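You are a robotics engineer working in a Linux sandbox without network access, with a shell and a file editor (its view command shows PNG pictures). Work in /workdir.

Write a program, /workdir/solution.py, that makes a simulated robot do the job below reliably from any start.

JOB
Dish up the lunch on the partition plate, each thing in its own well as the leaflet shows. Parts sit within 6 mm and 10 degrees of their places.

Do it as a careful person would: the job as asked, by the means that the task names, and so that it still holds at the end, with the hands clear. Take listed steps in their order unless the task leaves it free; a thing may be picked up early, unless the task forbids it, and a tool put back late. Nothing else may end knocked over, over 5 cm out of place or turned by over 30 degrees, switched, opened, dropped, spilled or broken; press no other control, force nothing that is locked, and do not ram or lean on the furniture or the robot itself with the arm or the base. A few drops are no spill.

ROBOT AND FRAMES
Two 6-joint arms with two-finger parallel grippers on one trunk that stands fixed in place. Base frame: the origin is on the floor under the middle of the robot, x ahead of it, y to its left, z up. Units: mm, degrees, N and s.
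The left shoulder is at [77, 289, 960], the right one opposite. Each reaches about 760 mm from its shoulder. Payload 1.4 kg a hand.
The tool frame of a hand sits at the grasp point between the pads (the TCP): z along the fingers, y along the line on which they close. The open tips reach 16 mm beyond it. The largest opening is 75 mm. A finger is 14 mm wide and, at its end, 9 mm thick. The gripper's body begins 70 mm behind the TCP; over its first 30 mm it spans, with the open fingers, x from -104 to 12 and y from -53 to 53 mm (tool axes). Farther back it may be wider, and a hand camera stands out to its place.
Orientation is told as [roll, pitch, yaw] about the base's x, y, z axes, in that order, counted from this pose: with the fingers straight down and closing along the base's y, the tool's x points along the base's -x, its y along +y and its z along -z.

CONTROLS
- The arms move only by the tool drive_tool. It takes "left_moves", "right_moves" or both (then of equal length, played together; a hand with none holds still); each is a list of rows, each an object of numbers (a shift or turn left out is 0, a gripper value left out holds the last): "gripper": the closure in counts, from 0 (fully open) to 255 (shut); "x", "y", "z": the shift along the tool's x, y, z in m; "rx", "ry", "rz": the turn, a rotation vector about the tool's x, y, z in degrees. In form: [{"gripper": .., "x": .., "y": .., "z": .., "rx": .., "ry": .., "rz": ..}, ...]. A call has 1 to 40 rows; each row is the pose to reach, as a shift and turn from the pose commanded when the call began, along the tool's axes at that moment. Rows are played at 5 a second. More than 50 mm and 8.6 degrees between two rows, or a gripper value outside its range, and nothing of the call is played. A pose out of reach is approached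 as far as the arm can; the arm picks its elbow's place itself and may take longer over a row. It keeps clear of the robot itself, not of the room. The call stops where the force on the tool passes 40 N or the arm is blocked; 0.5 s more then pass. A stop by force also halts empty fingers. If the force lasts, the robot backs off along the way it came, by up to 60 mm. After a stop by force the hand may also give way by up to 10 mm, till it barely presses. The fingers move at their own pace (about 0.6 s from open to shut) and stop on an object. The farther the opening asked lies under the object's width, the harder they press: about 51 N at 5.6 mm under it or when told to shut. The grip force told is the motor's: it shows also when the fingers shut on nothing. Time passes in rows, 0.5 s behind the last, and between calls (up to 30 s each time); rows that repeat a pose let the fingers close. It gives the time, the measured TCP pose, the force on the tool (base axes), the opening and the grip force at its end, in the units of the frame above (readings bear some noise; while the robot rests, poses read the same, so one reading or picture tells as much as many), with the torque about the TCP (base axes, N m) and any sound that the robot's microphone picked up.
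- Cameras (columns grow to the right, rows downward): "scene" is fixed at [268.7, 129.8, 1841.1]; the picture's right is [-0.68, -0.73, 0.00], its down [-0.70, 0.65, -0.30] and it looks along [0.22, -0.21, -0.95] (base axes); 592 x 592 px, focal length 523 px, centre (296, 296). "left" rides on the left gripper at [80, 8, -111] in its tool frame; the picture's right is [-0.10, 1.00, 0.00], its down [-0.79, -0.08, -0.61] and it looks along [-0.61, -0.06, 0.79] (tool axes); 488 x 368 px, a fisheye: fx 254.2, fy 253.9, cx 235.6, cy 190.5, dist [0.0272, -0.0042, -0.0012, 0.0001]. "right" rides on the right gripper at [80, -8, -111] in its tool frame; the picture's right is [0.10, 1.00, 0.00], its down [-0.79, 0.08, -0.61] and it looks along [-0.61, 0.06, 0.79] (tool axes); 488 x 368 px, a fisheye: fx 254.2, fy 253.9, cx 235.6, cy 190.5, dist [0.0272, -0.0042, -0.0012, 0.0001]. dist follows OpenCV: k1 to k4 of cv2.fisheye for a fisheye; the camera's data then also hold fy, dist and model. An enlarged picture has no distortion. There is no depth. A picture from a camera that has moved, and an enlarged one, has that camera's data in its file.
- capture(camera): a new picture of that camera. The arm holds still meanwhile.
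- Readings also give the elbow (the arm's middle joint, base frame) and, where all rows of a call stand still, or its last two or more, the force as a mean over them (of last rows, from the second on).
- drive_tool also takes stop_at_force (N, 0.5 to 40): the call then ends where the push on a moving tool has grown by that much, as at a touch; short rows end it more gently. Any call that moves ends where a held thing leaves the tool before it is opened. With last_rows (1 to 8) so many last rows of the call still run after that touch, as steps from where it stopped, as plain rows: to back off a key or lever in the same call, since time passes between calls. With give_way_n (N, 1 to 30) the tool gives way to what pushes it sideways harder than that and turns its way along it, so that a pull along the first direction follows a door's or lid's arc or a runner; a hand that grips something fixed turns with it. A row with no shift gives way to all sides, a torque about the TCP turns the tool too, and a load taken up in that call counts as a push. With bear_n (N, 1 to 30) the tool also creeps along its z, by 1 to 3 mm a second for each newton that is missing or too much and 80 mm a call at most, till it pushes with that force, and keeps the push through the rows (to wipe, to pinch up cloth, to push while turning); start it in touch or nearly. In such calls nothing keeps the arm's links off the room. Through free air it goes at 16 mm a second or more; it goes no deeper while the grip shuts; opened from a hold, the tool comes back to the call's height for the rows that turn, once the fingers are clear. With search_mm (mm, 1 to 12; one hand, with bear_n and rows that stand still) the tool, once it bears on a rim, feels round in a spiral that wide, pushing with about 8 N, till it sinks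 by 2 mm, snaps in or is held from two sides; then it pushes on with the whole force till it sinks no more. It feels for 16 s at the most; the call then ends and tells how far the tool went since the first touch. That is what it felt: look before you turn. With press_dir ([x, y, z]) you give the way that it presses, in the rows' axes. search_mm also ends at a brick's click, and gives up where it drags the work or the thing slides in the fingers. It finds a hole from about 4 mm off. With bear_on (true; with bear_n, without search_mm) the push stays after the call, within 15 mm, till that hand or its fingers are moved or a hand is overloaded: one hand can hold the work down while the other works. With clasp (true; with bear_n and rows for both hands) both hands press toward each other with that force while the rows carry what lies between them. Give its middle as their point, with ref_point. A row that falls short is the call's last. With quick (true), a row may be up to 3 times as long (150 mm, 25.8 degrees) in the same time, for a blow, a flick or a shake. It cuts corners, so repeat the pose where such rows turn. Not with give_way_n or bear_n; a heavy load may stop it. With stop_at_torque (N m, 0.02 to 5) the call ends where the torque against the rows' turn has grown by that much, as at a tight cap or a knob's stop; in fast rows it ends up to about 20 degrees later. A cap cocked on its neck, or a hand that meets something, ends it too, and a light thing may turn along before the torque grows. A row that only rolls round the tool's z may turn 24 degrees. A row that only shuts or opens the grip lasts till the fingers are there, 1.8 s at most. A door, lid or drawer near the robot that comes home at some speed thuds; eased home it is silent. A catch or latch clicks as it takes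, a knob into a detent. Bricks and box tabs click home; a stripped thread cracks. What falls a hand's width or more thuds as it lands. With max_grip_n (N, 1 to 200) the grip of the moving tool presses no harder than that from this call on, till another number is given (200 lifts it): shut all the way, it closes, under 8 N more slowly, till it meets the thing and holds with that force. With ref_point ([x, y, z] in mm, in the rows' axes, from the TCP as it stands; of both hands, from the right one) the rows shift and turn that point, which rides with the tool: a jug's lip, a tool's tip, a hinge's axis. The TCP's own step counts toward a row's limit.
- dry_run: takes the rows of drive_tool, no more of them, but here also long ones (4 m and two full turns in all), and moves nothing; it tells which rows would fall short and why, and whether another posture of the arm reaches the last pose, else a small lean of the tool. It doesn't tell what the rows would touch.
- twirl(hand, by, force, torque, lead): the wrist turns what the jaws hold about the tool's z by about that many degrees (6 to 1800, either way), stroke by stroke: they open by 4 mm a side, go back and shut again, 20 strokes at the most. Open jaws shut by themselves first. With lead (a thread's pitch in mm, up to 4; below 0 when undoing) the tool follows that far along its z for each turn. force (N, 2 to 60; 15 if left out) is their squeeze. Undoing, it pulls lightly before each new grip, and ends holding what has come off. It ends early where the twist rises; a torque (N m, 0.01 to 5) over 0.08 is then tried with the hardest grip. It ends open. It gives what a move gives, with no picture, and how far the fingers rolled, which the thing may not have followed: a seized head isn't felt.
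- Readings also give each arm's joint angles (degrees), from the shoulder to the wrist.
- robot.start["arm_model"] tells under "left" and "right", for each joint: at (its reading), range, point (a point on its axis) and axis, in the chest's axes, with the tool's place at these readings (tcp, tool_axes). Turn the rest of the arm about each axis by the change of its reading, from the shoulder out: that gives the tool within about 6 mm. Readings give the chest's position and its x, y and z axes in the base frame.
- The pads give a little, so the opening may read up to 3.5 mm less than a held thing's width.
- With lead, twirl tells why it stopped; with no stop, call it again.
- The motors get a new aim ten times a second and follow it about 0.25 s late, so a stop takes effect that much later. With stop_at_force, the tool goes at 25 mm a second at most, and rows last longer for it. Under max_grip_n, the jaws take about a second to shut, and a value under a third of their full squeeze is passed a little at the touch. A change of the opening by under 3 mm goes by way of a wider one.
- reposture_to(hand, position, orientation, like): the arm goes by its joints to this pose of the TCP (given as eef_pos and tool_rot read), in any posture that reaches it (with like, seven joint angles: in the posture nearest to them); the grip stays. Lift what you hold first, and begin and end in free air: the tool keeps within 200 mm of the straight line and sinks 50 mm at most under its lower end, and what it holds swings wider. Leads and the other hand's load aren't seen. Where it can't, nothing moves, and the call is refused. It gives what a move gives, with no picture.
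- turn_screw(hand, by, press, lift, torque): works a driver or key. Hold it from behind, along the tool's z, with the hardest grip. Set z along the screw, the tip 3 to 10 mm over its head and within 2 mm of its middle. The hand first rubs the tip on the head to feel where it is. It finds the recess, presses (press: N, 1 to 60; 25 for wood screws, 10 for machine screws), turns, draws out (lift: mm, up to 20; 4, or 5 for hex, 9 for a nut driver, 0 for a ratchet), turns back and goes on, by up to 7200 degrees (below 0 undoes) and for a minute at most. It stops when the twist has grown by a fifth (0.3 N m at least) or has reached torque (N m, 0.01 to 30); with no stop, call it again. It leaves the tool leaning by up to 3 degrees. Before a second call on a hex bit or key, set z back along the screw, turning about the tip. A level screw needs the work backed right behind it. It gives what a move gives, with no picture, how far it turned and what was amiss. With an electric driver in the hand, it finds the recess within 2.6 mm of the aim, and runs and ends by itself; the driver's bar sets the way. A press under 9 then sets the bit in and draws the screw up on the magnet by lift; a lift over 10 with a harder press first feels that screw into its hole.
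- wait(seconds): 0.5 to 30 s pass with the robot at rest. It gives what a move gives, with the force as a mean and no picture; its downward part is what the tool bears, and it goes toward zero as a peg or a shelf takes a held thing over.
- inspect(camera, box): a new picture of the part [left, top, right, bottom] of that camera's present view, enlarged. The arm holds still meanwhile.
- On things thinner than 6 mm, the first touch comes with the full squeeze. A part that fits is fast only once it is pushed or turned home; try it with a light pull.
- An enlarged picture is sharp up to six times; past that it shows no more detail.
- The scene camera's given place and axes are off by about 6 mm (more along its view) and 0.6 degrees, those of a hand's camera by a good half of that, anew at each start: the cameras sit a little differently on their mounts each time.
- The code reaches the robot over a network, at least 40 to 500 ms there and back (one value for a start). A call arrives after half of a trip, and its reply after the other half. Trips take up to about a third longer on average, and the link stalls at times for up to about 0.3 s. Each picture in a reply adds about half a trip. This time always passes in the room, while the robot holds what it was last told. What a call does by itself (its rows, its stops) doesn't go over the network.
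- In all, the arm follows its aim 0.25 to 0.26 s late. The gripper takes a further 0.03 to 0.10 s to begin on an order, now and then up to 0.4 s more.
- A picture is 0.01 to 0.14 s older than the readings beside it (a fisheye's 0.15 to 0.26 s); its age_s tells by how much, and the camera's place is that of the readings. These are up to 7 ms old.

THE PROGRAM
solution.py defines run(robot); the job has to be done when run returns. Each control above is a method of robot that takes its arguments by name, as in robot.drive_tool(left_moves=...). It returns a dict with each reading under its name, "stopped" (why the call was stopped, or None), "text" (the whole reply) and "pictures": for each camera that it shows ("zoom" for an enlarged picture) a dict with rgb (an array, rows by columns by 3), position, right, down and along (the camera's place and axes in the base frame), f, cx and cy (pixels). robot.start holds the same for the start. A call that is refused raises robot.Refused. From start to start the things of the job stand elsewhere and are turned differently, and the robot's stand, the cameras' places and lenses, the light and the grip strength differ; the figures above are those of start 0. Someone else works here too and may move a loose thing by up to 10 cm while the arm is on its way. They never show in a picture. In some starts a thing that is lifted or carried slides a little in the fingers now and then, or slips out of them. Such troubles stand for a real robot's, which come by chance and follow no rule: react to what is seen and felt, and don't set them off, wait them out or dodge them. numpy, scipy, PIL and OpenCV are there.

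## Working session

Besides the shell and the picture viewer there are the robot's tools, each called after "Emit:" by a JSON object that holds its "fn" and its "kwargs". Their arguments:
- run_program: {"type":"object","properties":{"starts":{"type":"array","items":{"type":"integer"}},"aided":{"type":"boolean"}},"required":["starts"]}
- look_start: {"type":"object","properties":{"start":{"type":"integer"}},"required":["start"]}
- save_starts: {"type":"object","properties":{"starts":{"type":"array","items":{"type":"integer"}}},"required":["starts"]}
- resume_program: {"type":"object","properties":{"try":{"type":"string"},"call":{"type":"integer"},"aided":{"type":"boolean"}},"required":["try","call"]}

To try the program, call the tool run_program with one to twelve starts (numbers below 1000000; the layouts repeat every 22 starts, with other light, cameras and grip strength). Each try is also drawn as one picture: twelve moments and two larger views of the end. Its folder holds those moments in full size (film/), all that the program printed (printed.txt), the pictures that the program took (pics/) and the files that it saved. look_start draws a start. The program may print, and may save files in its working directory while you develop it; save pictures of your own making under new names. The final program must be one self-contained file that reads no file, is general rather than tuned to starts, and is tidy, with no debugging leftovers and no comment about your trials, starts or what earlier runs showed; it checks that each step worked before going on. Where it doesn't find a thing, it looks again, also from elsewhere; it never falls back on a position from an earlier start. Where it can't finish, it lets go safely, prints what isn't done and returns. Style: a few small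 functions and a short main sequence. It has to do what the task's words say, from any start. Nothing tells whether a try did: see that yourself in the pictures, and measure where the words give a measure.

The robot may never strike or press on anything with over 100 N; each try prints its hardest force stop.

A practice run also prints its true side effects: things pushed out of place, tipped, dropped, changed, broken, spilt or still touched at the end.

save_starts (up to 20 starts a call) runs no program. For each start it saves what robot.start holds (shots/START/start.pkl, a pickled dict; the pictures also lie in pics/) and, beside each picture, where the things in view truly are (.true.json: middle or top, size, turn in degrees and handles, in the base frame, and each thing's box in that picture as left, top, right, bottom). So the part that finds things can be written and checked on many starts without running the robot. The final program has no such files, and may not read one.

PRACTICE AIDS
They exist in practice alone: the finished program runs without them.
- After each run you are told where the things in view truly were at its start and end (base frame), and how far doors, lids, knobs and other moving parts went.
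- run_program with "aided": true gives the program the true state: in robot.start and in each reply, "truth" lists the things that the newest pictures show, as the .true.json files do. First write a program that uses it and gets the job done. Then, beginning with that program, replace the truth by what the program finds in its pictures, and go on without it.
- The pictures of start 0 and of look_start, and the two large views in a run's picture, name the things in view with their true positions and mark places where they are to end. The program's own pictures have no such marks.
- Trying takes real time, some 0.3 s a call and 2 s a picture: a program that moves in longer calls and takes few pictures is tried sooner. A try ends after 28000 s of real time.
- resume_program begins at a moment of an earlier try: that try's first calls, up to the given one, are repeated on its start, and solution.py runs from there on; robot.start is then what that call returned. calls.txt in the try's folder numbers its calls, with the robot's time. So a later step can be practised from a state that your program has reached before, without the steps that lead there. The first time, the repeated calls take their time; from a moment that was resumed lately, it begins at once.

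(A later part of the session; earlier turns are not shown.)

```bash
cd /workdir; cat src/a_geometry.py src/b_view.py src/c_plate.py
```

```text
"""Dish up the lunch on the partition plate, in the order and the wells that the leaflet shows.

The hand cameras find the plate and the things, and the plate serves to calibrate both arms.
Each thing is then looked at, moved by the best-suited hand and grip, and looked at again.
Lengths are in mm and angles in degrees; a pose is a 4 x 4 matrix in the base frame.
"""
from contextlib import suppress
from copy import copy
from dataclasses import dataclass, replace
from itertools import product

import cv2
import numpy as np
from numpy.linalg import inv, norm
from scipy import ndimage
from scipy.optimize import least_squares
from scipy.spatial.transform import Rotation


class Mishap(Exception):
    """A step did not go as meant."""


# ---------------------------------------------------------------- geometry

def shift(x=0.0, y=0.0, z=0.0):
    pose = np.eye(4)
    pose[:3, 3] = x, y, z
    return pose


def twist(step):
    """The pose(s) given by a shift and a rotation vector."""
    step = np.asarray(step, float)
    pose = np.tile(np.eye(4), step.shape[:-1] + (1, 1))
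    turns = Rotation.from_rotvec(step[..., 3:].reshape(-1, 3), degrees=True)
    pose[..., :3, :3] = turns.as_matrix().reshape(step.shape[:-1] + (3, 3))
    pose[..., :3, 3] = step[..., :3]
    return pose


def untwist(pose):
    return np.r_[pose[:3, 3], Rotation.from_matrix(pose[:3, :3]).as_rotvec(degrees=True)]


def gap(pose, other):
    """How far two poses are apart, in mm and in degrees."""
    return norm(untwist(inv(pose) @ other).reshape(2, 3), axis=1)


def turn(axis, degrees):
    """The turn(s) about the axis 'x', 'y' or 'z'."""
    return twist(np.multiply.outer(degrees, np.eye(6)[3 + "xyz".index(axis)]))


def carry(pose, points):
    """Points given in the frame of the pose(s), told in the frame outside."""
    return points @ np.swapaxes(pose[..., :3, :3], -1, -2) + pose[..., None, :3, 3]


def bearing(vector):
    return np.degrees(np.arctan2(vector[..., 1], vector[..., 0]))


def slant(pose):
    return np.degrees(np.arccos(np.clip(pose[..., 2, 2], -1, 1)))


def wrap(degrees):
    return (degrees + 180) % 360 - 180


def circle(radius, z=0.0, x=0.0, y=0.0, count=32):
    angles = np.linspace(0, 2 * np.pi, count, endpoint=False)
    return np.c_[x + radius * np.cos(angles), y + radius * np.sin(angles), np.full(count, z)]


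def lathe(*profile):
    """Points on a round body, from pairs of radius and height."""
    return np.vstack([circle(radius, z) for radius, z in profile])


def block(*ranges):
    return np.array(list(product(*ranges)), float)


# ---------------------------------------------------------------- the arms' build

SHOULDERS = {"left": np.array([60.0, 300, 960]), "right": np.array([60.0, -300, 960])}
SHOULDER_OUT, UPPER_ARM, FOREARM, WRIST_LINK = 20.0, 264.0, 252.3, 73.9
WRIST = np.array([-44, 0, -166.4])  # in the tool frame
ELBOW_CRANK = 13.76
DOWN = np.diag([-1.0, 1, -1, 1])
UP = np.array([0.0, 0, 1])
OPEN = 75.0


def tool_pose(position, roll=0, pitch=0, yaw=0):
    return shift(*position) @ turn("z", yaw) @ turn("y", pitch) @ turn("x", roll) @ DOWN


class Posture:
    """The arm's joints for one pose of the tool or a stack of them."""

    def __init__(self, hand, tool):
        self.fingers, back = tool[..., :3, 2], -tool[..., :3, 0]
        self.wrist = tool[..., :3, :3] @ WRIST + tool[..., :3, 3]
        arm = self.wrist - SHOULDERS[hand]
        self.out = arm * [1, 1, 0] / norm(arm[..., :2], axis=-1, keepdims=True)
        self.side = np.cross(UP, self.out)
        lean = np.arctan2(np.sum(self.fingers * self.out, -1), -self.fingers[..., 2])
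        self.hinge = self.out * np.cos(lean)[..., None] + UP * np.sin(lean)[..., None]
        self.shoulder = SHOULDERS[hand] + SHOULDER_OUT * self.out
        self.forearm_end = self.wrist + WRIST_LINK * np.cross(self.hinge, self.side)
        span = self.forearm_end - self.shoulder
        self.stretch = norm(span, axis=-1)
        bend = np.arccos(np.clip((self.stretch ** 2 - UPPER_ARM ** 2 - FOREARM ** 2) / (2 * UPPER_ARM * FOREARM), -1, 1))
        rise = (np.arctan2(np.sum(span * self.out, -1), span[..., 2])
                - np.arctan2(FOREARM * np.sin(bend), UPPER_ARM + FOREARM * np.cos(bend)))
        self.elbow = self.shoulder + UPPER_ARM * (self.out * np.sin(rise)[..., None] + UP * np.cos(rise)[..., None])
        self.bend = np.degrees(bend)
        self.pitch = 180 - np.degrees(rise + bend + lean) - ELBOW_CRANK
        self.sway = np.degrees(np.arcsin(np.sum(self.fingers * self.side, -1)))
        self.roll = np.degrees(np.arctan2(-np.sum(np.cross(self.hinge, back) * self.fingers, -1),
                                          np.sum(self.hinge * back, -1)))

    def strain(self):
        """0 at ease, 1 at the edge of what the arm does safely."""
        stretched = np.clip((self.stretch - 440) / 40, 0, 1)
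        return np.max([(self.stretch - 470) / 36, (abs(self.pitch) - 74 + 12 * stretched) / 10,
                       (abs(self.sway) - 60) / 20, (abs(self.roll) - 100) / 14, (self.bend - 140) / 15,
                       0 * stretched], axis=0)

    def axes(self):
        """For each joint, a point on its axis and the direction of that."""
        return [(self.shoulder - SHOULDER_OUT * self.out, UP + 0 * self.out), (self.shoulder, self.side),
                (self.elbow, self.side), (self.forearm_end, self.side), (self.wrist, self.hinge), (self.wrist, self.fingers)]

    def loads(self):
        """The torque of the arm's own weight on each joint, in N m."""
        masses = [(0, self.shoulder), (1.5, (self.shoulder + self.elbow) / 2), (1.0, (self.elbow + self.forearm_end) / 2),
                  (0.5, self.forearm_end), (0.4, self.wrist), (0.7, self.wrist + 76 * self.fingers)]
        return [-9.81e-3 * np.sum(sum(kg * (at - point) for kg, at in masses[joint:]) @ np.cross(np.eye(3), UP) * axis, -1)
                for joint, (point, axis) in enumerate(self.axes())]


def finger(opening, side):
    """The corners of one finger in the tool frame."""
    sections = [(16, -5.5, 2.7), (0, -18.5, 6), (-32, -44, 21), (-47, -69, 24), (-70, -96, 25)]
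    return np.array([(x, side * (opening / 2 + y), z) for z, rear, thick in sections
                     for x, y in ((6, 0), (6, thick), (rear, 0), (rear, 2.7))], float)


# ---------------------------------------------------------------- pictures

TONES = np.array([[1 / 3, 1, 0], [1 / 3, -1, 1], [1 / 3, 0, -1]], np.float32)  # brightness, red-green, green-blue


def told_camera(picture):
    axes = np.transpose([picture[key] for key in ("right", "down", "along")])
    return twist([*picture["position"], *Rotation.from_matrix(axes).as_rotvec(degrees=True)])


class View:
    """A picture of a hand camera, with the poses that the camera and the tool truly had."""

    def __init__(self, picture, arm):
        self.lens, self.arm, self.read, self.white = picture, arm, arm.read, arm.white
        self.place()
        self.light = cv2.GaussianBlur(picture["rgb"].astype(np.float32) + 15, (0, 0), 0.7)
        self.free = np.zeros(self.light.shape[:2], np.uint8)
        cv2.circle(self.free, (int(picture["cx"]), int(picture["cy"])), 268, 1, -1)
        for part in finger(arm.opening, 1), finger(arm.opening, -1), block((-20, 9), (-50, 50), (-72, -100)):
            self.hide(carry(self.tool, part), 5)
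        self.free[[0, -1]] = self.free[:, [0, -1]] = 0

    def place(self):
        """Set the true poses by the arm's present calibration."""
        self.tool = self.arm.calibration.tool(self.read)
        self.camera = self.tool @ self.arm.calibration.mount

    def hide(self, points, margin):
        hull = cv2.convexHull(self.pixels(points).astype(np.int32))
        cv2.fillConvexPoly(self.free, hull, 0)
        cv2.polylines(self.free, [hull], True, 0, 2 * margin + 1)

    def without(self, things):
        """The view with those of the things blanked out that lie near."""
        view = copy(self)
        view.free = self.free.copy()
        for thing in things:
            if thing and thing.pose is not None and norm(thing.middle() - self.camera[:3, 3]) < 450:
                view.hide(carry(thing.pose, thing.kind.body()), 1)
        return view

    def pixels(self, points):
        seen = (points - self.camera[:3, 3]) @ self.camera[:3, :3]
        off_axis = np.hypot(seen[..., 0], seen[..., 1]) + 1e-9
        angle = np.arctan2(off_axis, seen[..., 2])
        scale = angle * np.polyval([*self.lens["dist"][::-1], 1], np.minimum(angle, 1.3) ** 2) / off_axis
        return (seen[..., :2] * scale[..., None] * (self.lens["f"], self.lens["fy"])
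                + (self.lens["cx"] - 0.5, self.lens["cy"] - 0.5))

    def tones(self, points):
        """The colours, against the plate's steel, of those of the points that are in sight."""
        light, free = self.sample(self.pixels(points)[None])
        return np.log(light[free]) @ TONES - self.white

    def sample(self, pixels):
        """The colours at a sheet of pixels, and whether the hand leaves them in sight."""
        pixels = pixels.astype(np.float32)
        return (cv2.remap(self.light, pixels, None, cv2.INTER_LINEAR, borderMode=cv2.BORDER_REPLICATE),
                cv2.remap(self.free, pixels, None, cv2.INTER_NEAREST) > 0)


def sharpness(ray):
    """How finely a camera at the end of that ray shows a level patch: 1 from 200 mm straight above."""
    return np.maximum(ray[..., 2], 0) * 200 ** 2 / norm(ray, axis=-1) ** 3


class Grid:
    """A level patch of the room, cut into square cells."""

    def __init__(self, low, high, cell=3.0):
        self.low, self.cell = np.array(low, float), cell
        self.xy = np.stack(np.meshgrid(*(np.arange(a, b, cell) for a, b in zip(low, high)), indexing="ij"), -1)

    def window(self, middle, reach):
        return tuple(slice(a, b + 1) for a, b in zip(self.index(middle - reach), self.index(middle + reach)))

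    def seen(self, view, z, cells=...):
        """The picture as from straight above, for things at that height, and how sharp it is there."""
        points = np.insert(self.xy[cells], 2, z, axis=-1)
        light, free = view.sample(view.pixels(points))
        ray = view.camera[:3, 3] - points
        return cv2.transform(np.log(light), TONES.T) - view.white, free * sharpness(ray)

    def kernel(self, radius):
        """Offsets from a middle cell, as complex numbers."""
        steps = np.arange(-int(radius / self.cell), int(radius / self.cell) + 1) * self.cell
        return steps[:, None] + 1j * steps

    def index(self, points):
        cells = np.round((points[..., :2] - self.low) / self.cell).astype(int)
        return tuple(np.clip(cells[..., axis], 0, self.xy.shape[axis] - 1) for axis in (0, 1))

    def peaks(self, score, spacing, count):
        """The places of the best local maxima."""
        top = (score == ndimage.maximum_filter(score, int(2 * spacing / self.cell) + 1)) & (score > 0)
        return self.xy[top][np.argsort(-score[top])[:count]]


def correlate(image, kernel):
    return cv2.filter2D(image.astype(np.float32), -1, kernel.astype(np.float32), borderType=cv2.BORDER_CONSTANT)


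def ring_score(grid, tone, free, radius):
    """How well edges run round each cell at that radius (up to 1), and the share of the ring in sight."""
    slope = np.gradient(tone, axis=0) + 1j * np.gradient(tone, axis=1)
    free = cv2.erode(free.astype(np.uint8), np.ones((3, 3)))
    edges = free * (slope ** 2).sum(-1) / ((abs(slope) ** 2).sum(-1) + 0.025 ** 2)
    offsets = grid.kernel(radius + 6)
    ring = np.exp(-0.5 * ((abs(offsets) - radius) / 2) ** 2)
    ring /= ring.sum()
    facing = ring * np.exp(2j * np.angle(offsets))
    share = correlate(free, ring)
    return (correlate(edges.real, facing.real) + correlate(edges.imag, facing.imag)) / np.maximum(share, 0.6), share


# ---------------------------------------------------------------- fitting shapes to edges

def hollow_edge(tones):
    """The plate's wells are darker than its top."""
    return np.gradient(tones[..., 0] - tones[..., 1] / 3, axis=1) * 30


def any_edge(tones):
    return norm(np.gradient(tones, axis=1) * [0.5, 1, 1], axis=-1) * 22


def dark_edge(tones):
    """Darker inside, or of another colour."""
    slope = np.gradient(tones, axis=1)
    return 16 * slope[..., 0] + 22 * norm(slope[..., 1:], axis=-1) - 0.4


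def faint_edge(tones):
    """Steel against steel."""
    return 2.5 * any_edge(tones)


def blue_edge(tones):
    return np.gradient(tones[..., 1] + tones[..., 2], axis=1) * 12


def bright_line(tones):
    """A steel rim."""
    light = np.pad(tones[..., 0] - tones[..., 1] / 2 - tones[..., 2] / 2, ((0, 0), (4, 4)), "edge")
    return (light[:, 4:-4] - (light[:, :-8] + light[:, 8:]) / 2) * 10


@dataclass
class Curve:
    """A flat loop on a body or, if solid, the silhouette of a convex cloud of points."""
    points: np.ndarray
    response: callable
    clarity: float = 1.0  # the share of it that a good picture shows as an edge
    solid: bool = False
    elevations: tuple = (-90, 90)  # from which it shows, in the body's frame

    def shows(self, view, pose):
        eye = (inv(pose) @ view.camera)[:3, 3] - self.points.mean(0)
        return self.elevations[0] <= np.degrees(np.arcsin(eye[2] / norm(eye))) <= self.elevations[1]

    def trace(self, view, pose):
        """Points along the curve as this view shows it, and the way that it runs there."""
        points = self.points
        if self.solid:
            pixels = view.pixels(carry(pose, points)).astype(np.float32)
            corners = points[cv2.convexHull(pixels, clockwise=True, returnPoints=False)[:, 0]]
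            corners = np.vstack([corners, corners[:1]])
            run = np.r_[0, np.cumsum(norm(np.diff(view.pixels(carry(pose, corners)), axis=0), axis=1))]
            marks = np.linspace(0, run[-1], 48, endpoint=False)
            points = np.stack([np.interp(marks, run, column) for column in corners.T], 1)
        return points, np.roll(points, -1, 0) - np.roll(points, 1, 0)


def match_edges(view, pose, curves, reach, drift=0.0):
    """For points on the curves: the nearest clear edge across them, within `reach` pixels."""
    steps = np.arange(-reach - 2, reach + 2.1, 0.5)
    found = [np.zeros((0, 8))]
    for curve in (curve for curve in curves if curve.shows(view, pose)):
        points, ways = curve.trace(view, pose)
        pixels = view.pixels(carry(pose, points))
        along = view.pixels(carry(pose, points + ways / 100)) - pixels
        across = np.c_[-along[:, 1], along[:, 0]] / (norm(along, axis=1, keepdims=True) + 1e-9)
        light, free = view.sample(drift + pixels[:, None] + steps[:, None] * across[:, None])
        response = curve.response(light / light.mean(1, keepdims=True) @ TONES)
        clear = np.clip(response, 0, None)
        best = (clear / (clear + 1) * np.exp(-0.5 * (steps / reach) ** 2))[:, 2:-2].argmax(1) + 2
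        rows = np.arange(len(points))
        for _ in range(2):
            uphill = np.argmax([response[rows, best + k] for k in (-1, 0, 1)], axis=0) - 1
            best = np.clip(best + uphill, 1, len(steps) - 2)
        before, peak, after = (response[rows, best + k] for k in (-1, 0, 1))
        offset = steps[best] + 0.25 * np.clip((after - before) / np.maximum(2 * peak - before - after, 1e-6), -2, 2)
        matches = np.c_[points, across, offset, np.clip(peak, 0, 1), np.full(len(rows), curve.clarity)]
        found.append(matches[free[:, len(steps) // 2]])
    found = np.vstack(found)
    return found[:, :3], found[:, 3:5], *found[:, 5:].T


@dataclass
class Fit:
    pose: np.ndarray
    score: float  # near 1 if the edges are as clear as they should be
    count: int  # of the points in sight


def fit(views, start, curves, leeway, reaches=(8, 6, 4, 3, 2, 2)):
    """Shift and turn a body onto its edges, with that leeway along and about the base's axes.

    Several views may each drift by a few pixels to agree.
    """
    pose, nudges, drifts = start, twist(np.eye(6) * 0.01), np.zeros(2 * len(views))
    stiffness = np.diag(4.0 / np.square(np.r_[leeway, drifts + (2.5 if len(views) > 1 else 0.01)]))
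    axes = np.kron(np.eye(2), start[:3, :3])
    stiffness[:6, :6] = axes.T @ stiffness[:6, :6] @ axes
    for reach in reaches:
        matches = []
        for view, drift, own in zip(views, drifts.reshape(-1, 2), np.eye(len(views))):
            points, across, *match = match_edges(view, pose, curves, reach, drift)
            moved = view.pixels(carry(pose @ nudges, points)) - view.pixels(carry(pose, points))
            matches.append((np.c_[(moved * across).sum(-1).T * 100, np.kron(own, across)], *match))
        slopes, offsets, weights, expected = map(np.concatenate, zip(*matches))
        pull, step = stiffness @ np.r_[untwist(inv(pose) @ start), -drifts], np.zeros(len(stiffness))
        for width in reach, reach / 3, reach / 5:
            trust = slopes.T * weights / (1 + ((offsets - slopes @ step) / width) ** 2)
            step = np.linalg.solve(trust @ slopes + stiffness, trust @ offsets + pull)
        pose, drifts = pose @ twist(step[:6]), drifts + step[6:]
    met = weights @ np.exp(-0.5 * ((offsets - slopes @ step) / 0.8) ** 2)
    return Fit(pose, met / max(expected.sum(), 16) * np.exp(-np.mean(drifts ** 2) / 50), len(offsets))


def fit_widely(views, guess, curves, leeway, enough, tries, reaches=(8, 6, 4, 3, 2, 2)):
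    """The best of the fits from the guess and from starts round it, tried till one scores enough."""
    fits = []
    for step in np.random.default_rng(0).normal(size=(tries, 6)) * leeway * np.arange(tries).clip(0, 1)[:, None]:
        start = guess @ twist(step @ np.kron(np.eye(2), guess[:3, :3]))
        fits.append(fit(views, start, curves, 2 * np.array(leeway), reaches))
        if fits[-1].score > enough:
            break
    return max(fits, key=lambda found: found.score)


# ---------------------------------------------------------------- the plate

TABLE_TOP, MAT_TOP, PLATE_TOP, WELL_DEPTH = 740.0, 750.0, 764.0, 10.0
PLATE_HALF = np.array([135.0, 180])
WELLS = {  # x (away from the spoon's slot), y and radius, in the plate's frame
    "dal": (99.3, 144, 27.7), "rasam": (99.3, 72, 27.7), "greens": (99.3, 0, 27.7), "curd": (99.3, -72, 27.7),
    "tumbler": (99.3, -144, 27.7), "rice": (-12.5, 0, 52.6), "spice": (25.4, -135, 29.2), "cashew": (-50.5, -135, 29.2),
    "vadai": (25.4, 135, 31.7), "cake": (-50.5, 135, 31.7), "left ball": (-112, 135, 17.7), "right ball": (-112, -135, 17.7)}
SLOT = (-112, 0)


def plate_curves():
    wells = [Curve(circle(radius, 0, x, y, int(radius)), hollow_edge) for x, y, radius in WELLS.values()]
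    bend = circle(19.3, count=16)
    corners = np.vstack([np.roll(bend, -4 * k, 0)[:5] + [*(PLATE_HALF - 18) * signs, 0]
                         for k, signs in enumerate([(1, 1), (-1, 1), (-1, -1), (1, -1)])])
    border = np.vstack([np.linspace(a, b, int(norm(b - a) / 9) + 1, endpoint=False)
                        for a, b in zip(corners, np.roll(corners, -1, 0))])
    return wells + [Curve(border[::-1], hollow_edge)]


PLATE_CURVES = plate_curves()


def level(pose):
    """The plate's pose with its height and levelness put right."""
    return shift(*pose[:2, 3], PLATE_TOP) @ turn("z", bearing(pose[:3, 0]))


def fit_plate(view, guess, tries=6):
    """The plate as one view shows it, or None."""
    found = fit_widely([view], guess, PLATE_CURVES, [9, 9, 9, 3, 3, 3], 0.75, tries, (14, 10, 7, 5, 3, 2, 2))
    return found if found.score > 0.55 and found.count > 150 else None


def steel_colour(views, plate):
    points = carry(plate, block(np.arange(-120, 121, 10), np.arange(-160, 161, 10), [0]))
    return np.median(np.vstack([view.tones(points) + view.white for view in views]), axis=0)


def search_plate(view):
    """Look for the pattern of the wells anywhere in a view. Gives the plate, or None."""
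    grid = Grid((150, -400), (800, 400))
    tone, sharp = grid.seen(view, PLATE_TOP)
    rings = {radius: ndimage.maximum_filter(ring_score(grid, tone, sharp > 0, radius)[0], 7)
             for radius in {well[2] for well in WELLS.values()}}
    guesses = []
    for yaw in range(0, 360, 5):
        score = sum(rings[radius][grid.index(grid.xy[::2, ::2] + carry(turn("z", yaw), np.array([[x, y, 0]]))[0, :2])]
                    for x, y, radius in WELLS.values())
        x, y = grid.xy[::2, ::2].reshape(-1, 2)[score.argmax()]
        guesses.append((score.max(), x, y, yaw))
    fits = [fit_plate(view, shift(x, y, PLATE_TOP) @ turn("z", yaw), 4) for _, x, y, yaw in sorted(guesses)[-4:]]
    return max(filter(None, fits), key=lambda found: found.score, default=None)


# ---------------------------------------------------------------- calibration

FINGERTIPS = [Curve(np.array([(x, side * (OPEN / 2 + 0.3 + y), z) for x, y, z in (
    (5.7, 0, 16), (5.7, 2.7, 16), (-5.5, 0, 16), (-5.5, 2.7, 16), (5.7, 0, -6), (5.7, 6.7, -6), (-23.4, 0, -6))]),
    hollow_edge, solid=True) for side in (1, -1)]


class Calibration:
    """How a hand and its camera truly stand, against what the motors read.

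    The joints are off and sag, but in the middle of the arm's range the TCP is nearly where it is read.
    """
    USUAL = np.r_[np.zeros(6), 0.05, 0.09, 0.48, 0.65, np.zeros(9)]
    SPREAD = np.r_[[0.8] * 3, [4] * 3, 0.03, 0.06, 0.12, 0.08, [3.5] * 3, [0.4] * 3, [1.5] * 3]

    def __init__(self, hand, told_mount, changes=0.0):
        self.hand, self.told_mount = hand, told_mount
        self.offsets, self.sag, mount, base = np.split(self.USUAL + self.SPREAD * changes, [6, 10, 16])
        self.mount, self.base = told_mount @ twist(mount), np.zeros(3)
        middle = tool_pose(SHOULDERS[hand] + [375, 0, 0])
        self.base = base + (middle - self.tool(middle))[:3, 3]

    def tool(self, read):
        """Where the tool truly stands when the motors read that pose, or each of a stack."""
        posture, error = Posture(self.hand, read), shift(*self.base)
        for (point, axis), offset, sag, load in zip(posture.axes(), self.offsets, [0, *self.sag, 0], posture.loads()):
            joint = twist(np.concatenate([point, axis * (offset + sag * load)[..., None]], -1))
            joint[..., :3, 3] -= (joint[..., :3, :3] @ point[..., None])[..., 0]
            error = error @ joint
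        return error @ read

    def reading(self, true):
        """What the motors read when the tool truly stands so."""
        read = true
        for _ in range(3):
            read = true @ inv(self.tool(read)) @ read
        return read


@dataclass
class Sighting:
    """What one picture measures in its camera's frame: the plate's pose and the place of the TCP."""
    read: np.ndarray
    plate: np.ndarray
    tcp: np.ndarray


def sight(view, plate):
    masked, view.free = view.free, np.ones_like(view.free)
    tool = fit([view], view.tool, FINGERTIPS, [5, 5, 5, 0.01, 0.01, 0.01], (10, 7, 5, 3, 2, 2))
    view.free = masked
    tcp = (inv(view.camera) @ tool.pose)[:3, 3] if tool.score > 0.5 else np.full(3, np.nan)
    return Sighting(view.read, inv(view.camera) @ plate, tcp)


def calibrate(arms, plate):
    """Put right the calibration of these arms, and give the plate's pose, so that all sightings agree."""
    def misfit(values):
        moved, errors = plate @ twist([*values[:2], 0, 0, 0, values[2]]), [values[3:]]
        for arm, changes in zip(arms, np.split(values[3:], len(arms))):
            arm.calibration = trial = Calibration(arm.hand, arm.calibration.told_mount, changes)
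            for seen, tool in zip(arm.sightings, trial.tool(np.array([seen.read for seen in arm.sightings]))):
                error = untwist(inv(tool) @ moved @ inv(trial.mount @ seen.plate)) / np.repeat([0.8, 0.22], 3)
                errors += [error / (1 + error @ error / 25) ** 0.4, np.nan_to_num(inv(trial.mount)[:3, 3] - seen.tcp)]
        return np.concatenate(errors)

    values = least_squares(misfit, np.zeros(3 + len(arms) * len(Calibration.USUAL)), ftol=1e-3, max_nfev=15).x
    misfit(values)
    return plate @ twist([*values[:2], 0, 0, 0, values[2]])
```

```bash
cd /workdir; cat src/d_things.py
```

```text
# ---------------------------------------------------------------- the things

def likeness(tones, colour, shade=0.42):
    spread = np.array([shade, 0.05, 0.05]) + np.abs(colour) * [0, 0.12, 0.3]
    return np.exp((tones - np.float32(colour)) ** 2 @ np.float32(-0.5 / spread ** 2))


@dataclass(eq=False)
class Kind:
    """A sort of thing. Its frame has z up and its origin in the middle of its underside."""
    name: str
    colour: tuple  # of its patch, against steel
    patch: np.ndarray  # points on its upper face
    curves: list
    radius: float
    height: float
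    face: float  # the height of its round outline
    grips: np.ndarray  # poses of the tool in its frame
    width: float  # between the fingers
    opening: float  # to reach round it
    squeeze: float
    length: float = 0.0  # along y, beyond the radius

    def body(self):
        ring = lathe((0.8 * self.radius, 0), (self.radius, self.face), (0.7 * self.radius, self.height))[::2]
        return np.vstack([ring + [0, y, 0] for y in {-self.length, 0, self.length}])

    def middle(self, pose):
        return pose[:3, 3] + pose[:3, 2] * self.height / 2


def grip(height, tilt, depth):
    """The tool, leaning by `tilt`, on a body's axis at `height`, with the fingertips `depth` below that."""
    sin, cos = abs(np.sin(np.radians(tilt))), abs(np.cos(np.radians(tilt)))
    x = max(0.0, 6 - depth / (sin + cos))
    z = max(0.0, 16 - (depth - (6 - x) * sin) / cos)
    return shift(z=height) @ turn("y", -tilt) @ DOWN @ shift(-x * np.sign(tilt), 0, -z)


def grips(height, depth, tilts=(-25, -12, 0, 10, 20, 25, 30, 35, 40, 45, 50)):
    return np.array([grip(height, tilt, depth) for tilt in tilts])


def side_grips(height, tilts, across=0.0, along=-6.0):
    return shift(z=height) @ turn("y", -np.array(tilts)) @ DOWN @ shift(across, 0, along)


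def disc(inner, outer, z):
    return lathe(*((radius, z) for radius in np.linspace(inner, outer, 4)))


def pillow(radius, bulge, height):
    """A round, flat body with a rounded edge."""
    return lathe(*((radius - bulge + bulge * np.cos(angle), height / 2 * (1 + np.sin(angle)))
                   for angle in np.linspace(-np.pi / 2, np.pi / 2, 9)))


def rim(radius, z, clarity=0.9):
    return Curve(circle(radius, z, count=64), bright_line, clarity, elevations=(9, 90))


def cup(name, colour, radius, face, depth):
    return Kind(name, colour, disc(3, 17, face - 6), [rim(radius, face)], 29, face + 0.7, face,
                grips(face - 1, depth), width=57, opening=73, squeeze=25)


def sweet(name, colour, bulge, height):
    return Kind(name, colour, disc(9, 20, height - 4), [Curve(pillow(26.6, bulge, height), any_edge, 0.8, solid=True)],
                27, height, height / 2, grips(height / 2, height / 2 - 2.5), width=53, opening=69, squeeze=14)


DAL = cup("dal cup", (-0.7, 0.29, 1.2), 27.55, 37.6, 16)
RASAM = cup("rasam cup", (-0.8, 0.57, 0.31), 27.55, 37.6, 16)
GREENS = cup("greens cup", (-0.83, -0.26, 0.43), 27.55, 37.6, 16)
CURD = cup("curd cup", (0.08, -0.01, 0), 27.55, 37.6, 16)
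GLOSSY, LAMP = (DAL, RASAM, GREENS), (0.8, 1, 1.3)  # these mirror the lamp's light
SPICE = cup("spice powder cup", (-0.33, 0.21, 0.31), 28.1, 25, 11.5)
CASHEW = cup("cashew cup", (-0.03, 0.12, 0.3), 28.1, 25, 11.5)
VADAI = sweet("vadai", (-0.15, 0.25, 0.5), 11.5, 19)
CAKE = sweet("jaggery cake", (-0.57, 0.3, 0.16), 3.5, 16)
DOME = lathe(*((15.6 * np.cos(angle), 16 + 15.6 * np.sin(angle)) for angle in np.linspace(-0.26, np.pi / 2, 9)))
BALL = Kind(
    "sesame ball", (-0.62, 0.05, 0.03), disc(2, 10, 20), [Curve(DOME, dark_edge, 0.8, solid=True)],  # over its case
    17, 32, 16, grips(16, 8), width=32, opening=49, squeeze=12)
RICE = Kind(
    "rice bowl", (0.05, 0, 0.02), disc(5, 38, 35),
    [rim(56.8, 41.3, 0.8), Curve(circle(47.7, 30.5), any_edge, 0.4, elevations=(35, 90))],
    58, 42, 41, np.concatenate([shift(0, side * 55.5, 38) @ turn("x", -side * 12) @ grips(0, 6) for side in (1, -1)]),
    width=2, opening=20, squeeze=200)
TUMBLER = Kind(
    "tumbler", (-0.28, 0.04, 0.02), disc(3, 17, 70),
    [rim(28, 75.2), Curve(lathe((21.3, 0), (22.8, 2), (27.6, 74.8)), faint_edge, 0.8, solid=True, elevations=(-90, 35)),
     Curve(circle(21.3), faint_edge, 0.8, elevations=(-90, 0))],
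    29, 75.5, 75,
    np.concatenate([grips(72, 15, (-35, -20, 0, 10, 20, 30, 40, 50)), side_grips(60, (-65, -50, 55, 60, 65, 70)),
                    side_grips(38, (-130, -110, -90, -70, -50, 70, 90, 110, 120, 130)), side_grips(16, (120, 130, 135)),
                    side_grips(11, range(132, 145, 3), -2.5, -10.5)]),
    width=52, opening=71, squeeze=25)
HANDLE = shift(0, -18, 8)  # where the spoon is held
SPOON = Kind(
    "spoon", (-0.46, -0.35, -0.34), block((-3, 0, 3), np.arange(-55, 1, 5), [11]),
    [Curve(block((-5.6, 5.6), (-63, 8.8), (1.3, 12.9)), blue_edge, 0.8, solid=True),
     Curve(circle(1, 7.6) * [14.2, 19.7, 1] + [0, 44, 0], any_edge, 0.7)],
    11, 15, 8, np.concatenate([HANDLE @ turn("z", yaw) @ grips(1, 5, (-15, 0, 15, 25, 35, 45)) for yaw in (90, -90)]),
    width=11, opening=40, squeeze=25, length=53)

LYING = shift(z=25.7) @ turn("y", 86) @ shift(z=-36)  # the tumbler on its side, its mouth toward +x


@dataclass(eq=False)
class Thing:
    kind: Kind
    well: np.ndarray  # its place in the plate's frame
    under: object = None  # the thing that it is to be stacked on
    pose: np.ndarray = None
    seat: np.ndarray = None  # where it was last set down, in the plate's frame
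    score: float = 0.0  # how clearly it was last seen
    doubted: np.ndarray = None  # where the last look before a grip did not show it
    placed: bool = False

    def middle(self):
        return self.kind.middle(self.pose)


def lunch():
    """The leaflet's steps, in their order."""
    steps = [(DAL, "dal"), (RASAM, "rasam"), (GREENS, "greens"), (CURD, "curd"), (TUMBLER, "tumbler"), (RICE, "rice"),
             (SPICE, "spice"), (CASHEW, "cashew"), (VADAI, "vadai"), (CAKE, "cake")]
    things = [Thing(kind, shift(*WELLS[well][:2], -WELL_DEPTH)) for kind, well in steps]
    things += [Thing(under.kind, under.well @ shift(z=under.kind.height), under) for under in things[-2:]]
    things += [Thing(SPOON, shift(*SLOT, -WELL_DEPTH))]
    return things + [Thing(BALL, shift(*WELLS[well][:2], -WELL_DEPTH)) for well in ("left ball", "right ball")]


# ---------------------------------------------------------------- finding things

def is_lying(kind, pose):
    return kind is TUMBLER and slant(pose) > 45


def best_views(views, kind, pose, count=3):
    """The sharpest of the views that have the thing in sight."""
    outline = carry(pose, circle(min(kind.radius, 30), kind.face, count=12))
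    worth = [sharpness(view.camera[:3, 3] - outline[0]) * max(len(view.tones(outline)) - 7, 0) for view in views]
    return [views[k] for k in np.argsort(worth)[::-1][:count] if worth[k] > max(0.3, 0.25 * max(worth))]


def colour_match(views, kind, pose):
    patch = kind.middle(pose) + disc(8, 20, 0) if is_lying(kind, pose) else carry(pose, kind.patch)
    tones = np.vstack([view.tones(patch) for view in views])
    if not len(tones):
        return 0.0
    glares = np.array([0, 0.05, 0.12, 0.25, 0.5] if kind in GLOSSY else [0])
    colours = np.log(np.exp(kind.colour @ inv(TONES)) + np.outer(glares, LAMP)) @ TONES
    match = max(likeness(tones.mean(0), colour, 0.8) * (1 - glare / 2) for colour, glare in zip(colours, glares))
    return match ** (0.2 if kind is TUMBLER else 0.8)  # bare steel mirrors what is round it


def fit_resting(views, kind, guess):
    """Fit a thing near a guessed pose, in each way that it may rest there."""
    if kind is SPOON:
        starts = [guess, guess @ shift(y=-27) @ turn("z", 180) @ shift(y=27)]
        fits = [fit_widely(views, start, kind.curves, [6, 6, 2, 1, 1, 8], 0.9, 3) for start in starts]
    elif is_lying(kind, guess):
        ground = shift(*kind.middle(guess)) @ turn("z", bearing(guess[:3, 2])) @ shift(z=-25.7)
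        fits = [fit_widely(views, ground @ turn("z", yaw) @ LYING, kind.curves, [8, 8, 3, 1, 1, 9], 1.0, 10)
                for yaw in (0, 180)]
    else:
        face, down = shift(*carry(guess, UP[None] * kind.face)[0]), shift(z=-kind.face)
        fits = [fit(views, face @ down, kind.curves, [12, 12, 6, 0.01, 0.01, 0.01])]
        leaning = [(min(18, 500 / kind.radius), range(0, 360, 90), 1.03), (20, range(45, 360, 90), 0.7)]
        for tilt, yaws, enough in [(70, range(0, 360, 30), 1.1)] if kind is BALL else leaning:
            for yaw in yaws if 0.15 < max(found.score for found in fits) < enough else ():
                fits.append(fit(views, face @ turn("z", yaw) @ turn("y", tilt) @ down, kind.curves, [12, 12, 6, 10, 10, 4]))
                fits[-1].score -= 0.08
    return max(fits, key=lambda found: found.score)


class Scan:
    """Maps over a patch of the table that tell where each kind of thing may be."""

    def __init__(self, views, grid):
        self.views, self.grid = views, grid

    def blend(self, z, rate):
        """The mean over the views, the sharpest counting most, of what `rate` makes of each at that height."""
        total, weight = np.zeros((2, *self.grid.xy.shape[:2]))
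        for view in self.views:
            cells = self.grid.window(view.camera[:2, 3] + [60, 0], 330)
            if min(total[cells].shape) > 10:
                tone, sharp = self.grid.seen(view, z, cells)
                score, sure = rate(tone, sharp > 0)
                total[cells] += score * (sure * sharp) ** 2
                weight[cells] += (sure * sharp) ** 2
        return total / (weight + 0.005)

    def shade(self, z, colour):
        return self.blend(z, lambda tone, free: (likeness(tone, colour), free))

    def round_places(self, kind, zones):
        """Where a ring of the thing's size has its colour inside."""
        def rate(tone, free):
            ring, share = ring_score(self.grid, tone, free, kind.radius - 1)
            patch = abs(self.grid.kernel(kind.radius)) <= 0.6 * kind.radius
            colour = correlate(tone * free[..., None], patch) / np.maximum(correlate(free, patch), 1)[..., None]
            return cv2.dilate(ring * likeness(colour, kind.colour), np.ones((3, 3))), share > 0.7

        floors = TABLE_TOP, MAT_TOP, PLATE_TOP
        scores = [cv2.GaussianBlur(self.blend(floor + kind.face, rate), (0, 0), 1) for floor in floors]
        return [shift(*xy, floors[np.argmax(scores, 0)[self.grid.index(xy)]])
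                for zone in zones for xy in self.grid.peaks(np.max(scores, 0) * zone - 0.03, 20, 5)]

    def long_places(self, colour, z, half_width, half_length, zones):
        """Where, and which way, a bar of that colour lies between two stretches of another."""
        match = self.shade(z, colour)
        yaws, scores = np.arange(0, 180, 15), []
        for yaw in yaws:
            at = self.grid.kernel(half_length + half_width + 20) * np.exp(-1j * np.radians(yaw))
            bars = [(abs(at.real) < half_length) & (abs(at.imag - side * (half_width + 14)) < (6 if side else half_width))
                    for side in (0, 1, -1)]
            inside, left, right = (correlate(match, bar / bar.sum()) for bar in bars)
            scores.append(inside - np.maximum(left, right))
        return [shift(*xy) @ turn("z", yaws[np.argmax(scores, 0)[self.grid.index(xy)]])
                for zone in zones for xy in self.grid.peaks(np.max(scores, 0) * zone - 0.1, 40, 3)]

    def guesses(self, kind, zones):
        """The likeliest poses of a thing in each of the zones, which are masks over the grid."""
        if kind is SPOON:
            return [place @ turn("z", 90) @ shift(0, 27, MAT_TOP)
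                    for place in self.long_places(kind.colour, MAT_TOP + 8, 6, 33, zones)]
        lying = self.long_places((0, 0, 0.01), TABLE_TOP + 36, 20, 30, zones) if kind is TUMBLER else []
        return self.round_places(kind, zones) + [place @ shift(z=TABLE_TOP + 3) @ LYING for place in lying]


def overlap(kind, pose, other):
    apart = abs(kind.middle(pose) - other.middle())
    return norm(apart[:2]) < 0.75 * (kind.radius + other.kind.radius) and apart[2] < 0.35 * (kind.height + other.kind.height)
```

```bash
cd /workdir; cat src/e_plan.py src/f_arm.py
```

```text
# ---------------------------------------------------------------- obstacles

@dataclass
class Box:
    """An obstacle that stands on the origin of its pose: a box with rounded upright edges."""
    pose: np.ndarray
    half: tuple  # of the rectangle between the middles of its round corners
    radius: float
    height: float

    def distance(self, points):
        x, y, z = np.moveaxis(carry(inv(self.pose), points), -1, 0)
        side = np.hypot(np.maximum(abs(x) - self.half[0], 0), np.maximum(abs(y) - self.half[1], 0)) - self.radius
        return np.maximum(side, abs(z - self.height / 2) - self.height / 2)


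def thing_box(kind, pose):
    return Box(pose, (0, kind.length), kind.radius, kind.height)


def slab(top):
    return Box(np.eye(4), (2000, 2000), 100, top)


ROBOT = [Box(np.eye(4), (148, 600), 20, 852)] + [Box(shift(*at[:2]), (0, 0), 50, 1030) for at in SHOULDERS.values()]
MAROON, LEAF, BASIN_BLUE, PAPER = (-0.85, 0.34, -0.01), (-0.57, -0.28, 0.48), (-0.6, -0.37, -0.26), (0.15, 0, 0)


def patch_points(grid, mask):
    """The points of a mask's large patches."""
    labels, _ = ndimage.label(ndimage.binary_opening(mask))
    return grid.xy[(labels > 0) & (np.bincount(labels.ravel())[labels] > 300)]


def find_mat(scan):
    points = patch_points(scan.grid, scan.shade(MAT_TOP, MAROON) + scan.shade(MAT_TOP, LEAF) > 0.3)
    if not len(points):
        raise Mishap("the mat is not in sight")
    frame = turn("z", (cv2.minAreaRect(points.astype(np.float32))[2] + 45) % 90 - 45)
    low, high = np.percentile(points @ frame[:2, :2], [0.1, 99.9], axis=0)
    return Box(frame @ shift(*(low + high) / 2), (high - low) / 2, 0, MAT_TOP)


def find_basin(scan):
    """The blue basin on the left, and the laundry in it."""
    points = patch_points(scan.grid, scan.shade(MAT_TOP + 38, BASIN_BLUE) > 0.2)
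    if not len(points):
        return []
    rows = np.unique(points[:, 0])
    middle = shift((rows[0] + rows[-1]) / 2, np.median([points[points[:, 0] == x, 1].min() for x in rows]) + 130)
    return [Box(middle, (200, 110), 20, 794), Box(middle, (160, 70), 20, 850)]


def find_leaflet(scan, mat):
    """The leaflet, by the straight edge of its foot beyond the mat."""
    paper = scan.shade(TABLE_TOP, PAPER)
    places = block(mat.half[0] + np.arange(-10, 120, 3), np.arange(-450, 0, 12), [TABLE_TOP], [0], [0], np.arange(-14, 15, 2))
    feet, strip = mat.pose @ twist(places), block([0], np.arange(-205, 206, 10), [0])
    rise = sum(np.sign(x) * paper[scan.grid.index(carry(feet, strip + [x, 0, 0]))].sum(-1) for x in (-9, -3, 3, 9))
    return Box(feet[rise.argmax()] @ turn("y", 15) @ shift(60, 0, -30), (40, 200), 20, 360)


# ---------------------------------------------------------------- choosing how to grip and where to look from

REGRIP = 6.0  # the cost of one more pick and place


def fingertips(opening):
    return block((-7, 7), np.outer((1, -1), (opening / 2, opening / 2 + 9)).ravel(), (16,))


def hand_points(opening):
    """Points all over a hand, and how much more room than the fingers each is to have."""
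    fingers = [fingertips(opening) - [0, 0, z] for z in (0, 14)]
    for corners in finger(opening, 1), finger(opening, -1):
        fingers += [corners, (corners[4:] + corners[:-4]) / 2]
    body = [block(np.linspace(-104, 12, 5), np.linspace(-53, 53, 5), (-70,)), block((-104, -45, 12), (-53, 53), (-100, -170)),
            carry(shift(88, 0, -123) @ turn("y", -38), block((-12, 12), (-22, 0, 22), (-13, 13))),
            block((35, 55), (-22, 22), (-108,))]
    fingers, body = np.vstack(fingers), np.vstack(body)
    return np.vstack([fingers, body]), np.repeat([0, 9], [len(fingers), len(body)])


def effort(arm, tools, opening, boxes):
    """What speaks against each of these poses of the tool: strain, leaning, and want of room."""
    strain = np.maximum(*(arm.strain(shift(z=rise) @ tools) for rise in (0, 40)))
    in_reach = strain <= 1.15
    cost = 3 * strain ** 2 + 100 * np.maximum(strain - 1, 0) + 1000 * ~in_reach + 0.8 * (1 + tools[..., 2, 2])
    points, room = hand_points(opening)
    points = carry(tools[in_reach], points)
    for box in boxes:
        near = box.distance(tools[in_reach][:, :3, 3]) < 190
        crowding = np.zeros(len(near))
        crowding[near] = 4 * np.exp(np.minimum((room - box.distance(points[near])).max(-1) / 3.5, 5))
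        cost[in_reach] += crowding
    return cost


def variants(kind, picking):
    """The turns of the tool round a thing that leave it the same hold, and what each costs."""
    if kind is not SPOON:
        return turn("z", np.arange(0, 360, 10)), np.zeros(36)
    yaws, rolls = block(range(-45, 46, 15), range(-10, 11, 5)).T if picking else np.zeros((2, 1))
    return HANDLE @ turn("z", yaws) @ turn("y", rolls) @ inv(HANDLE), (yaws / 30) ** 2


def grip_costs(table, arm, thing, pose, holds):
    """For each hold on the thing at that pose: the best pose of the tool, and its cost."""
    kind, floor, picking = thing.kind, table.floor(thing.kind, pose), pose is thing.pose
    boxes = table.boxes(but=thing) + [slab(floor - 8)] + ([] if picking else table.boxes_to_come(before=thing))
    turns, cost = variants(kind, picking)
    tools = pose @ turns[:, None] @ holds
    lift = np.maximum(floor - carry(tools, fingertips(kind.opening))[..., 2].min(-1), 0)
    tools[..., 2, 3] += lift
    cost = cost[:, None] + effort(arm, tools, kind.opening, boxes) + 8 * tools[..., 2, 1] ** 2 + (lift - lift.min()) ** 2 / 4
    return tools[cost.argmin(0), np.arange(len(holds))], cost.min(0)


def rests(table, thing):
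    """Where, in the plate's frame, a thing can be put down for a new grip."""
    kind = thing.kind
    places = [shift(x, side * y) for x, y in ((-72, 74), (42, 72), (-100, 95)) for side in (1, -1)]
    places += [shift(*WELLS["rice"][:2], -WELL_DEPTH)]
    if is_lying(kind, thing.pose):
        places = [places[-1] @ turn("z", yaw) @ LYING for yaw in range(0, 360, 15)]
    elif kind is SPOON:
        places = [shift(*SLOT) @ turn("z", yaw) for yaw in range(0, 360, 30)]
    elif kind is RICE:
        places = []
    return [place for place in places if all(
        box.distance(carry(table.plate @ place, kind.body())).min() > 5 for box in table.thing_boxes(but=thing))]


def plan(table, thing, early):
    """The first leg of the cheapest way to the thing's well: the arm, its grip, and where the thing is to go.

    If it is too early for the well, that leg ends at a rest. Gives None if there is no way.
    """
    for places in [thing.well], [thing.well, *rests(table, thing)]:
        options = [[grip_costs(table, arm, thing, pose, thing.kind.grips) for arm in table.arms]
                   for pose in [thing.pose, *table.plate @ np.array(places)]]
        costs = np.array([[cost for _, cost in option] for option in options])
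        legs = costs[:, None] + costs + REGRIP
        steps, onward = legs.min((2, 3)), np.where(np.arange(len(costs)) == 1, 0, np.inf)
        for _ in range(2):
            onward[2:] = (steps + onward).min(1)[2:]
        onward[1] += 1000 * early
        total, stop = (steps[0] + onward).min(), (steps[0] + onward).argmin()
        if total < 2 * REGRIP:
            break
    hand, hold = np.unravel_index(legs[0, stop].argmin(), legs.shape[2:])
    return (table.arms[hand], options[0][hand][0][hold], places[stop - 1]) if total < 80 else None


def viewpoint(arm, point, spin, boxes):
    """The pose of the tool, spun so about its own axis, whose camera best shows that point, and its cost."""
    lens = arm.calibration.mount[:3, 3] + np.outer((200, 225, 255, 300, 360), turn("y", -18)[:3, 2])
    leans = turn("z", bearing(point - SHOULDERS[arm.hand])) @ turn("y", -np.arange(0, 51, 5))
    tools = np.concatenate([shift(*point) @ leans @ DOWN @ turn("z", spin) @ shift(*-seen) for seen in lens])
    cameras = (tools @ arm.calibration.mount)[:, :3, 3]
    costs = effort(arm, tools, OPEN, boxes + [slab(825)]) - 3 * sharpness(cameras - point)
    return tools[costs.argmin()], costs.min()


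# ---------------------------------------------------------------- moving

def glide(hand, start, goal, pace):
    """Poses from start to goal, round the shoulder, easing in and out, at most `pace` mm apart."""
    ends = []
    for pose in start, goal:
        out = pose[:3, 3] - SHOULDERS[hand]
        roll, pitch, yaw = Rotation.from_matrix((pose @ DOWN)[:3, :3]).as_euler("xyz", degrees=True)
        ends.append(np.array([norm(out[:2]), bearing(out), out[2], roll, pitch, wrap(yaw - bearing(out))]))
    way = ends[1] - ends[0]
    length = norm([way[0], np.radians(way[1]) * max(ends[0][0], ends[1][0]), way[2]])
    angle = norm(way[3:5]) + abs(way[1] + way[5])
    shares = np.linspace(0, 1, int(1.5 * max(length, 5 * angle) / pace) + 2)[1:]
    radius, azimuth, z, roll, pitch, yaw = (ends[0] + np.outer(shares ** 2 * (3 - 2 * shares), way)).T
    return (shift(*SHOULDERS[hand]) @ turn("z", azimuth) @ twist(np.outer(radius, np.eye(6)[0]) + np.outer(z, np.eye(6)[2]))
            @ turn("z", yaw) @ turn("y", pitch) @ turn("x", roll) @ DOWN)


def in_rows(poses):
    """The poses after the first, with more put in wherever a step is too long for one row."""
    steps = [untwist(inv(pose) @ after) for pose, after in zip(poses, poses[1:])]
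    return [pose @ twist(step * share) for pose, step in zip(poses, steps)
            for share in np.linspace(0, 1, int(max(norm(step[:3]) / 40, norm(step[3:]) / 8)) + 2)[1:]]


class Arm:
    """One arm with its hand and camera. Its methods take and give true poses, not those that the motors read."""

    def __init__(self, robot, hand):
        self.robot, self.hand, self.side = robot, hand, np.sign(SHOULDERS[hand][1])
        self.note(robot.start)
        self.aim, self.white, self.sightings = self.read, np.zeros(3, np.float32), []
        self.thing = self.hold = None  # what it holds, and the tool's pose in the frame of that
        self.first_hold = self.origin = None  # that hold, and the tool's pose, when the fingers closed
        self.calibration = Calibration(hand, inv(self.read) @ told_camera(robot.start["pictures"][hand]))

    def note(self, reply):
        self.read = tool_pose(reply[self.hand + "_eef_pos"], *reply[self.hand + "_tool_rot"])
        self.opening = reply[self.hand + "_grip_width"]

    def tool(self):
        return self.calibration.tool(self.read)

    def strain(self, tools):
        return np.maximum(Posture(self.hand, tools).strain(), Posture(self.hand, self.calibration.reading(tools)).strain())

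    def drive(self, aims, opening=None, **options):
        """Play poses, as the motors are to read them."""
        aims = in_rows([self.aim, *aims])
        for first in range(0, len(aims), 40):
            part = aims[first:first + 40]
            rows = [dict(zip(("x", "y", "z", "rx", "ry", "rz"), (untwist(inv(self.aim) @ aim) / np.repeat([1000, 1], 3)).tolist()))
                    for aim in part]
            if opening is not None:
                rows[0]["gripper"] = round(255 * (1 - opening / OPEN))
            self.play(rows, part[-1], options)

    def play(self, rows, aim, options):
        try:
            reply = self.robot.drive_tool(**{self.hand + "_moves": rows}, **options)
        except self.robot.Refused as refusal:
            raise Mishap(str(refusal)) from refusal
        self.note(reply)
        fell_short = "out of reach" in reply["text"] and gap(self.read, aim)[0] > 5
        self.aim = self.read if reply["stopped"] or fell_short else aim
        if self.thing:
            self.thing.pose = self.tool() @ inv(self.hold)
        if reply["stopped"]:
            if "left the tool" in reply["stopped"]:
                self.thing = None
            raise Mishap(reply["stopped"])

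    def set_fingers(self, opening, squeeze=200):
        self.drive([self.aim] * 2, opening, max_grip_n=squeeze)

    def within_reach(self, tools, limit=1.0):
        """The poses, each drawn in toward the shoulder as far as it takes."""
        inward, pulls = -Posture(self.hand, tools).out, np.arange(0, 100, 2.0)
        drawn = twist(np.multiply.outer(pulls, np.c_[inward, 0 * inward])) @ tools
        return drawn[(np.maximum(self.strain(drawn), limit) + pulls[:, None] / 1000).argmin(0), np.arange(len(tools))]

    def path(self, *corners):
        pace = 32 if self.thing is None else 20
        return self.within_reach(np.concatenate([glide(self.hand, *ends, pace) for ends in zip(corners, corners[1:])]))

    def travel(self, goal, boxes, opening=None):
        """Up, across as low as leaves room, and down."""
        start, points = self.calibration.tool(self.aim), hand_points(max(self.opening, opening or 0))[0]
        if self.thing:
            points = np.vstack([points, carry(inv(self.hold), self.thing.kind.body())])
        routes = []
        for height in np.arange(min(start[2, 3], goal[2, 3], 960), 961, 12):
            ends = [shift(z=max(height - pose[2, 3], 0)) @ pose for pose in (start, goal)]
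            swept = carry(self.path(*ends), points)
            routes.append((min(box.distance(swept).min() for box in boxes), ends))
            if routes[-1][0] > 18:
                break
        ends = max(routes, key=lambda route: route[0])[1]
        self.drive(self.calibration.reading(self.path(start, *ends, goal, goal, goal)), opening)

    def reach(self, goal, **options):
        """A short, direct move. The aim leads by as much as the soft joints now trail it."""
        aim = self.calibration.reading(self.within_reach(goal[None], 1.2)[0]) @ inv(self.read) @ self.aim
        self.drive(glide(self.hand, self.aim, aim, 10), **options)

    def lower(self, goal):
        """Gently to a pose where it may touch."""
        thing = self.thing
        try:
            self.reach(goal, stop_at_force=25)
        except Mishap:
            if self.thing is not thing or gap(self.tool(), goal)[0] > 5:
                raise

    def settle(self, goal):
        for _ in range(3):
            if gap(self.tool(), goal)[0] > 0.8:
                self.reach(goal)

    def view(self):
        """A picture, taken with the arm at rest."""
        for _ in range(3):
            picture = self.robot.capture(camera=self.hand)["pictures"][self.hand]
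            before, self.read = self.read, told_camera(picture) @ inv(self.calibration.told_mount)
            if gap(before, self.read)[0] < 1.2:
                break
        return View(picture, self)
```

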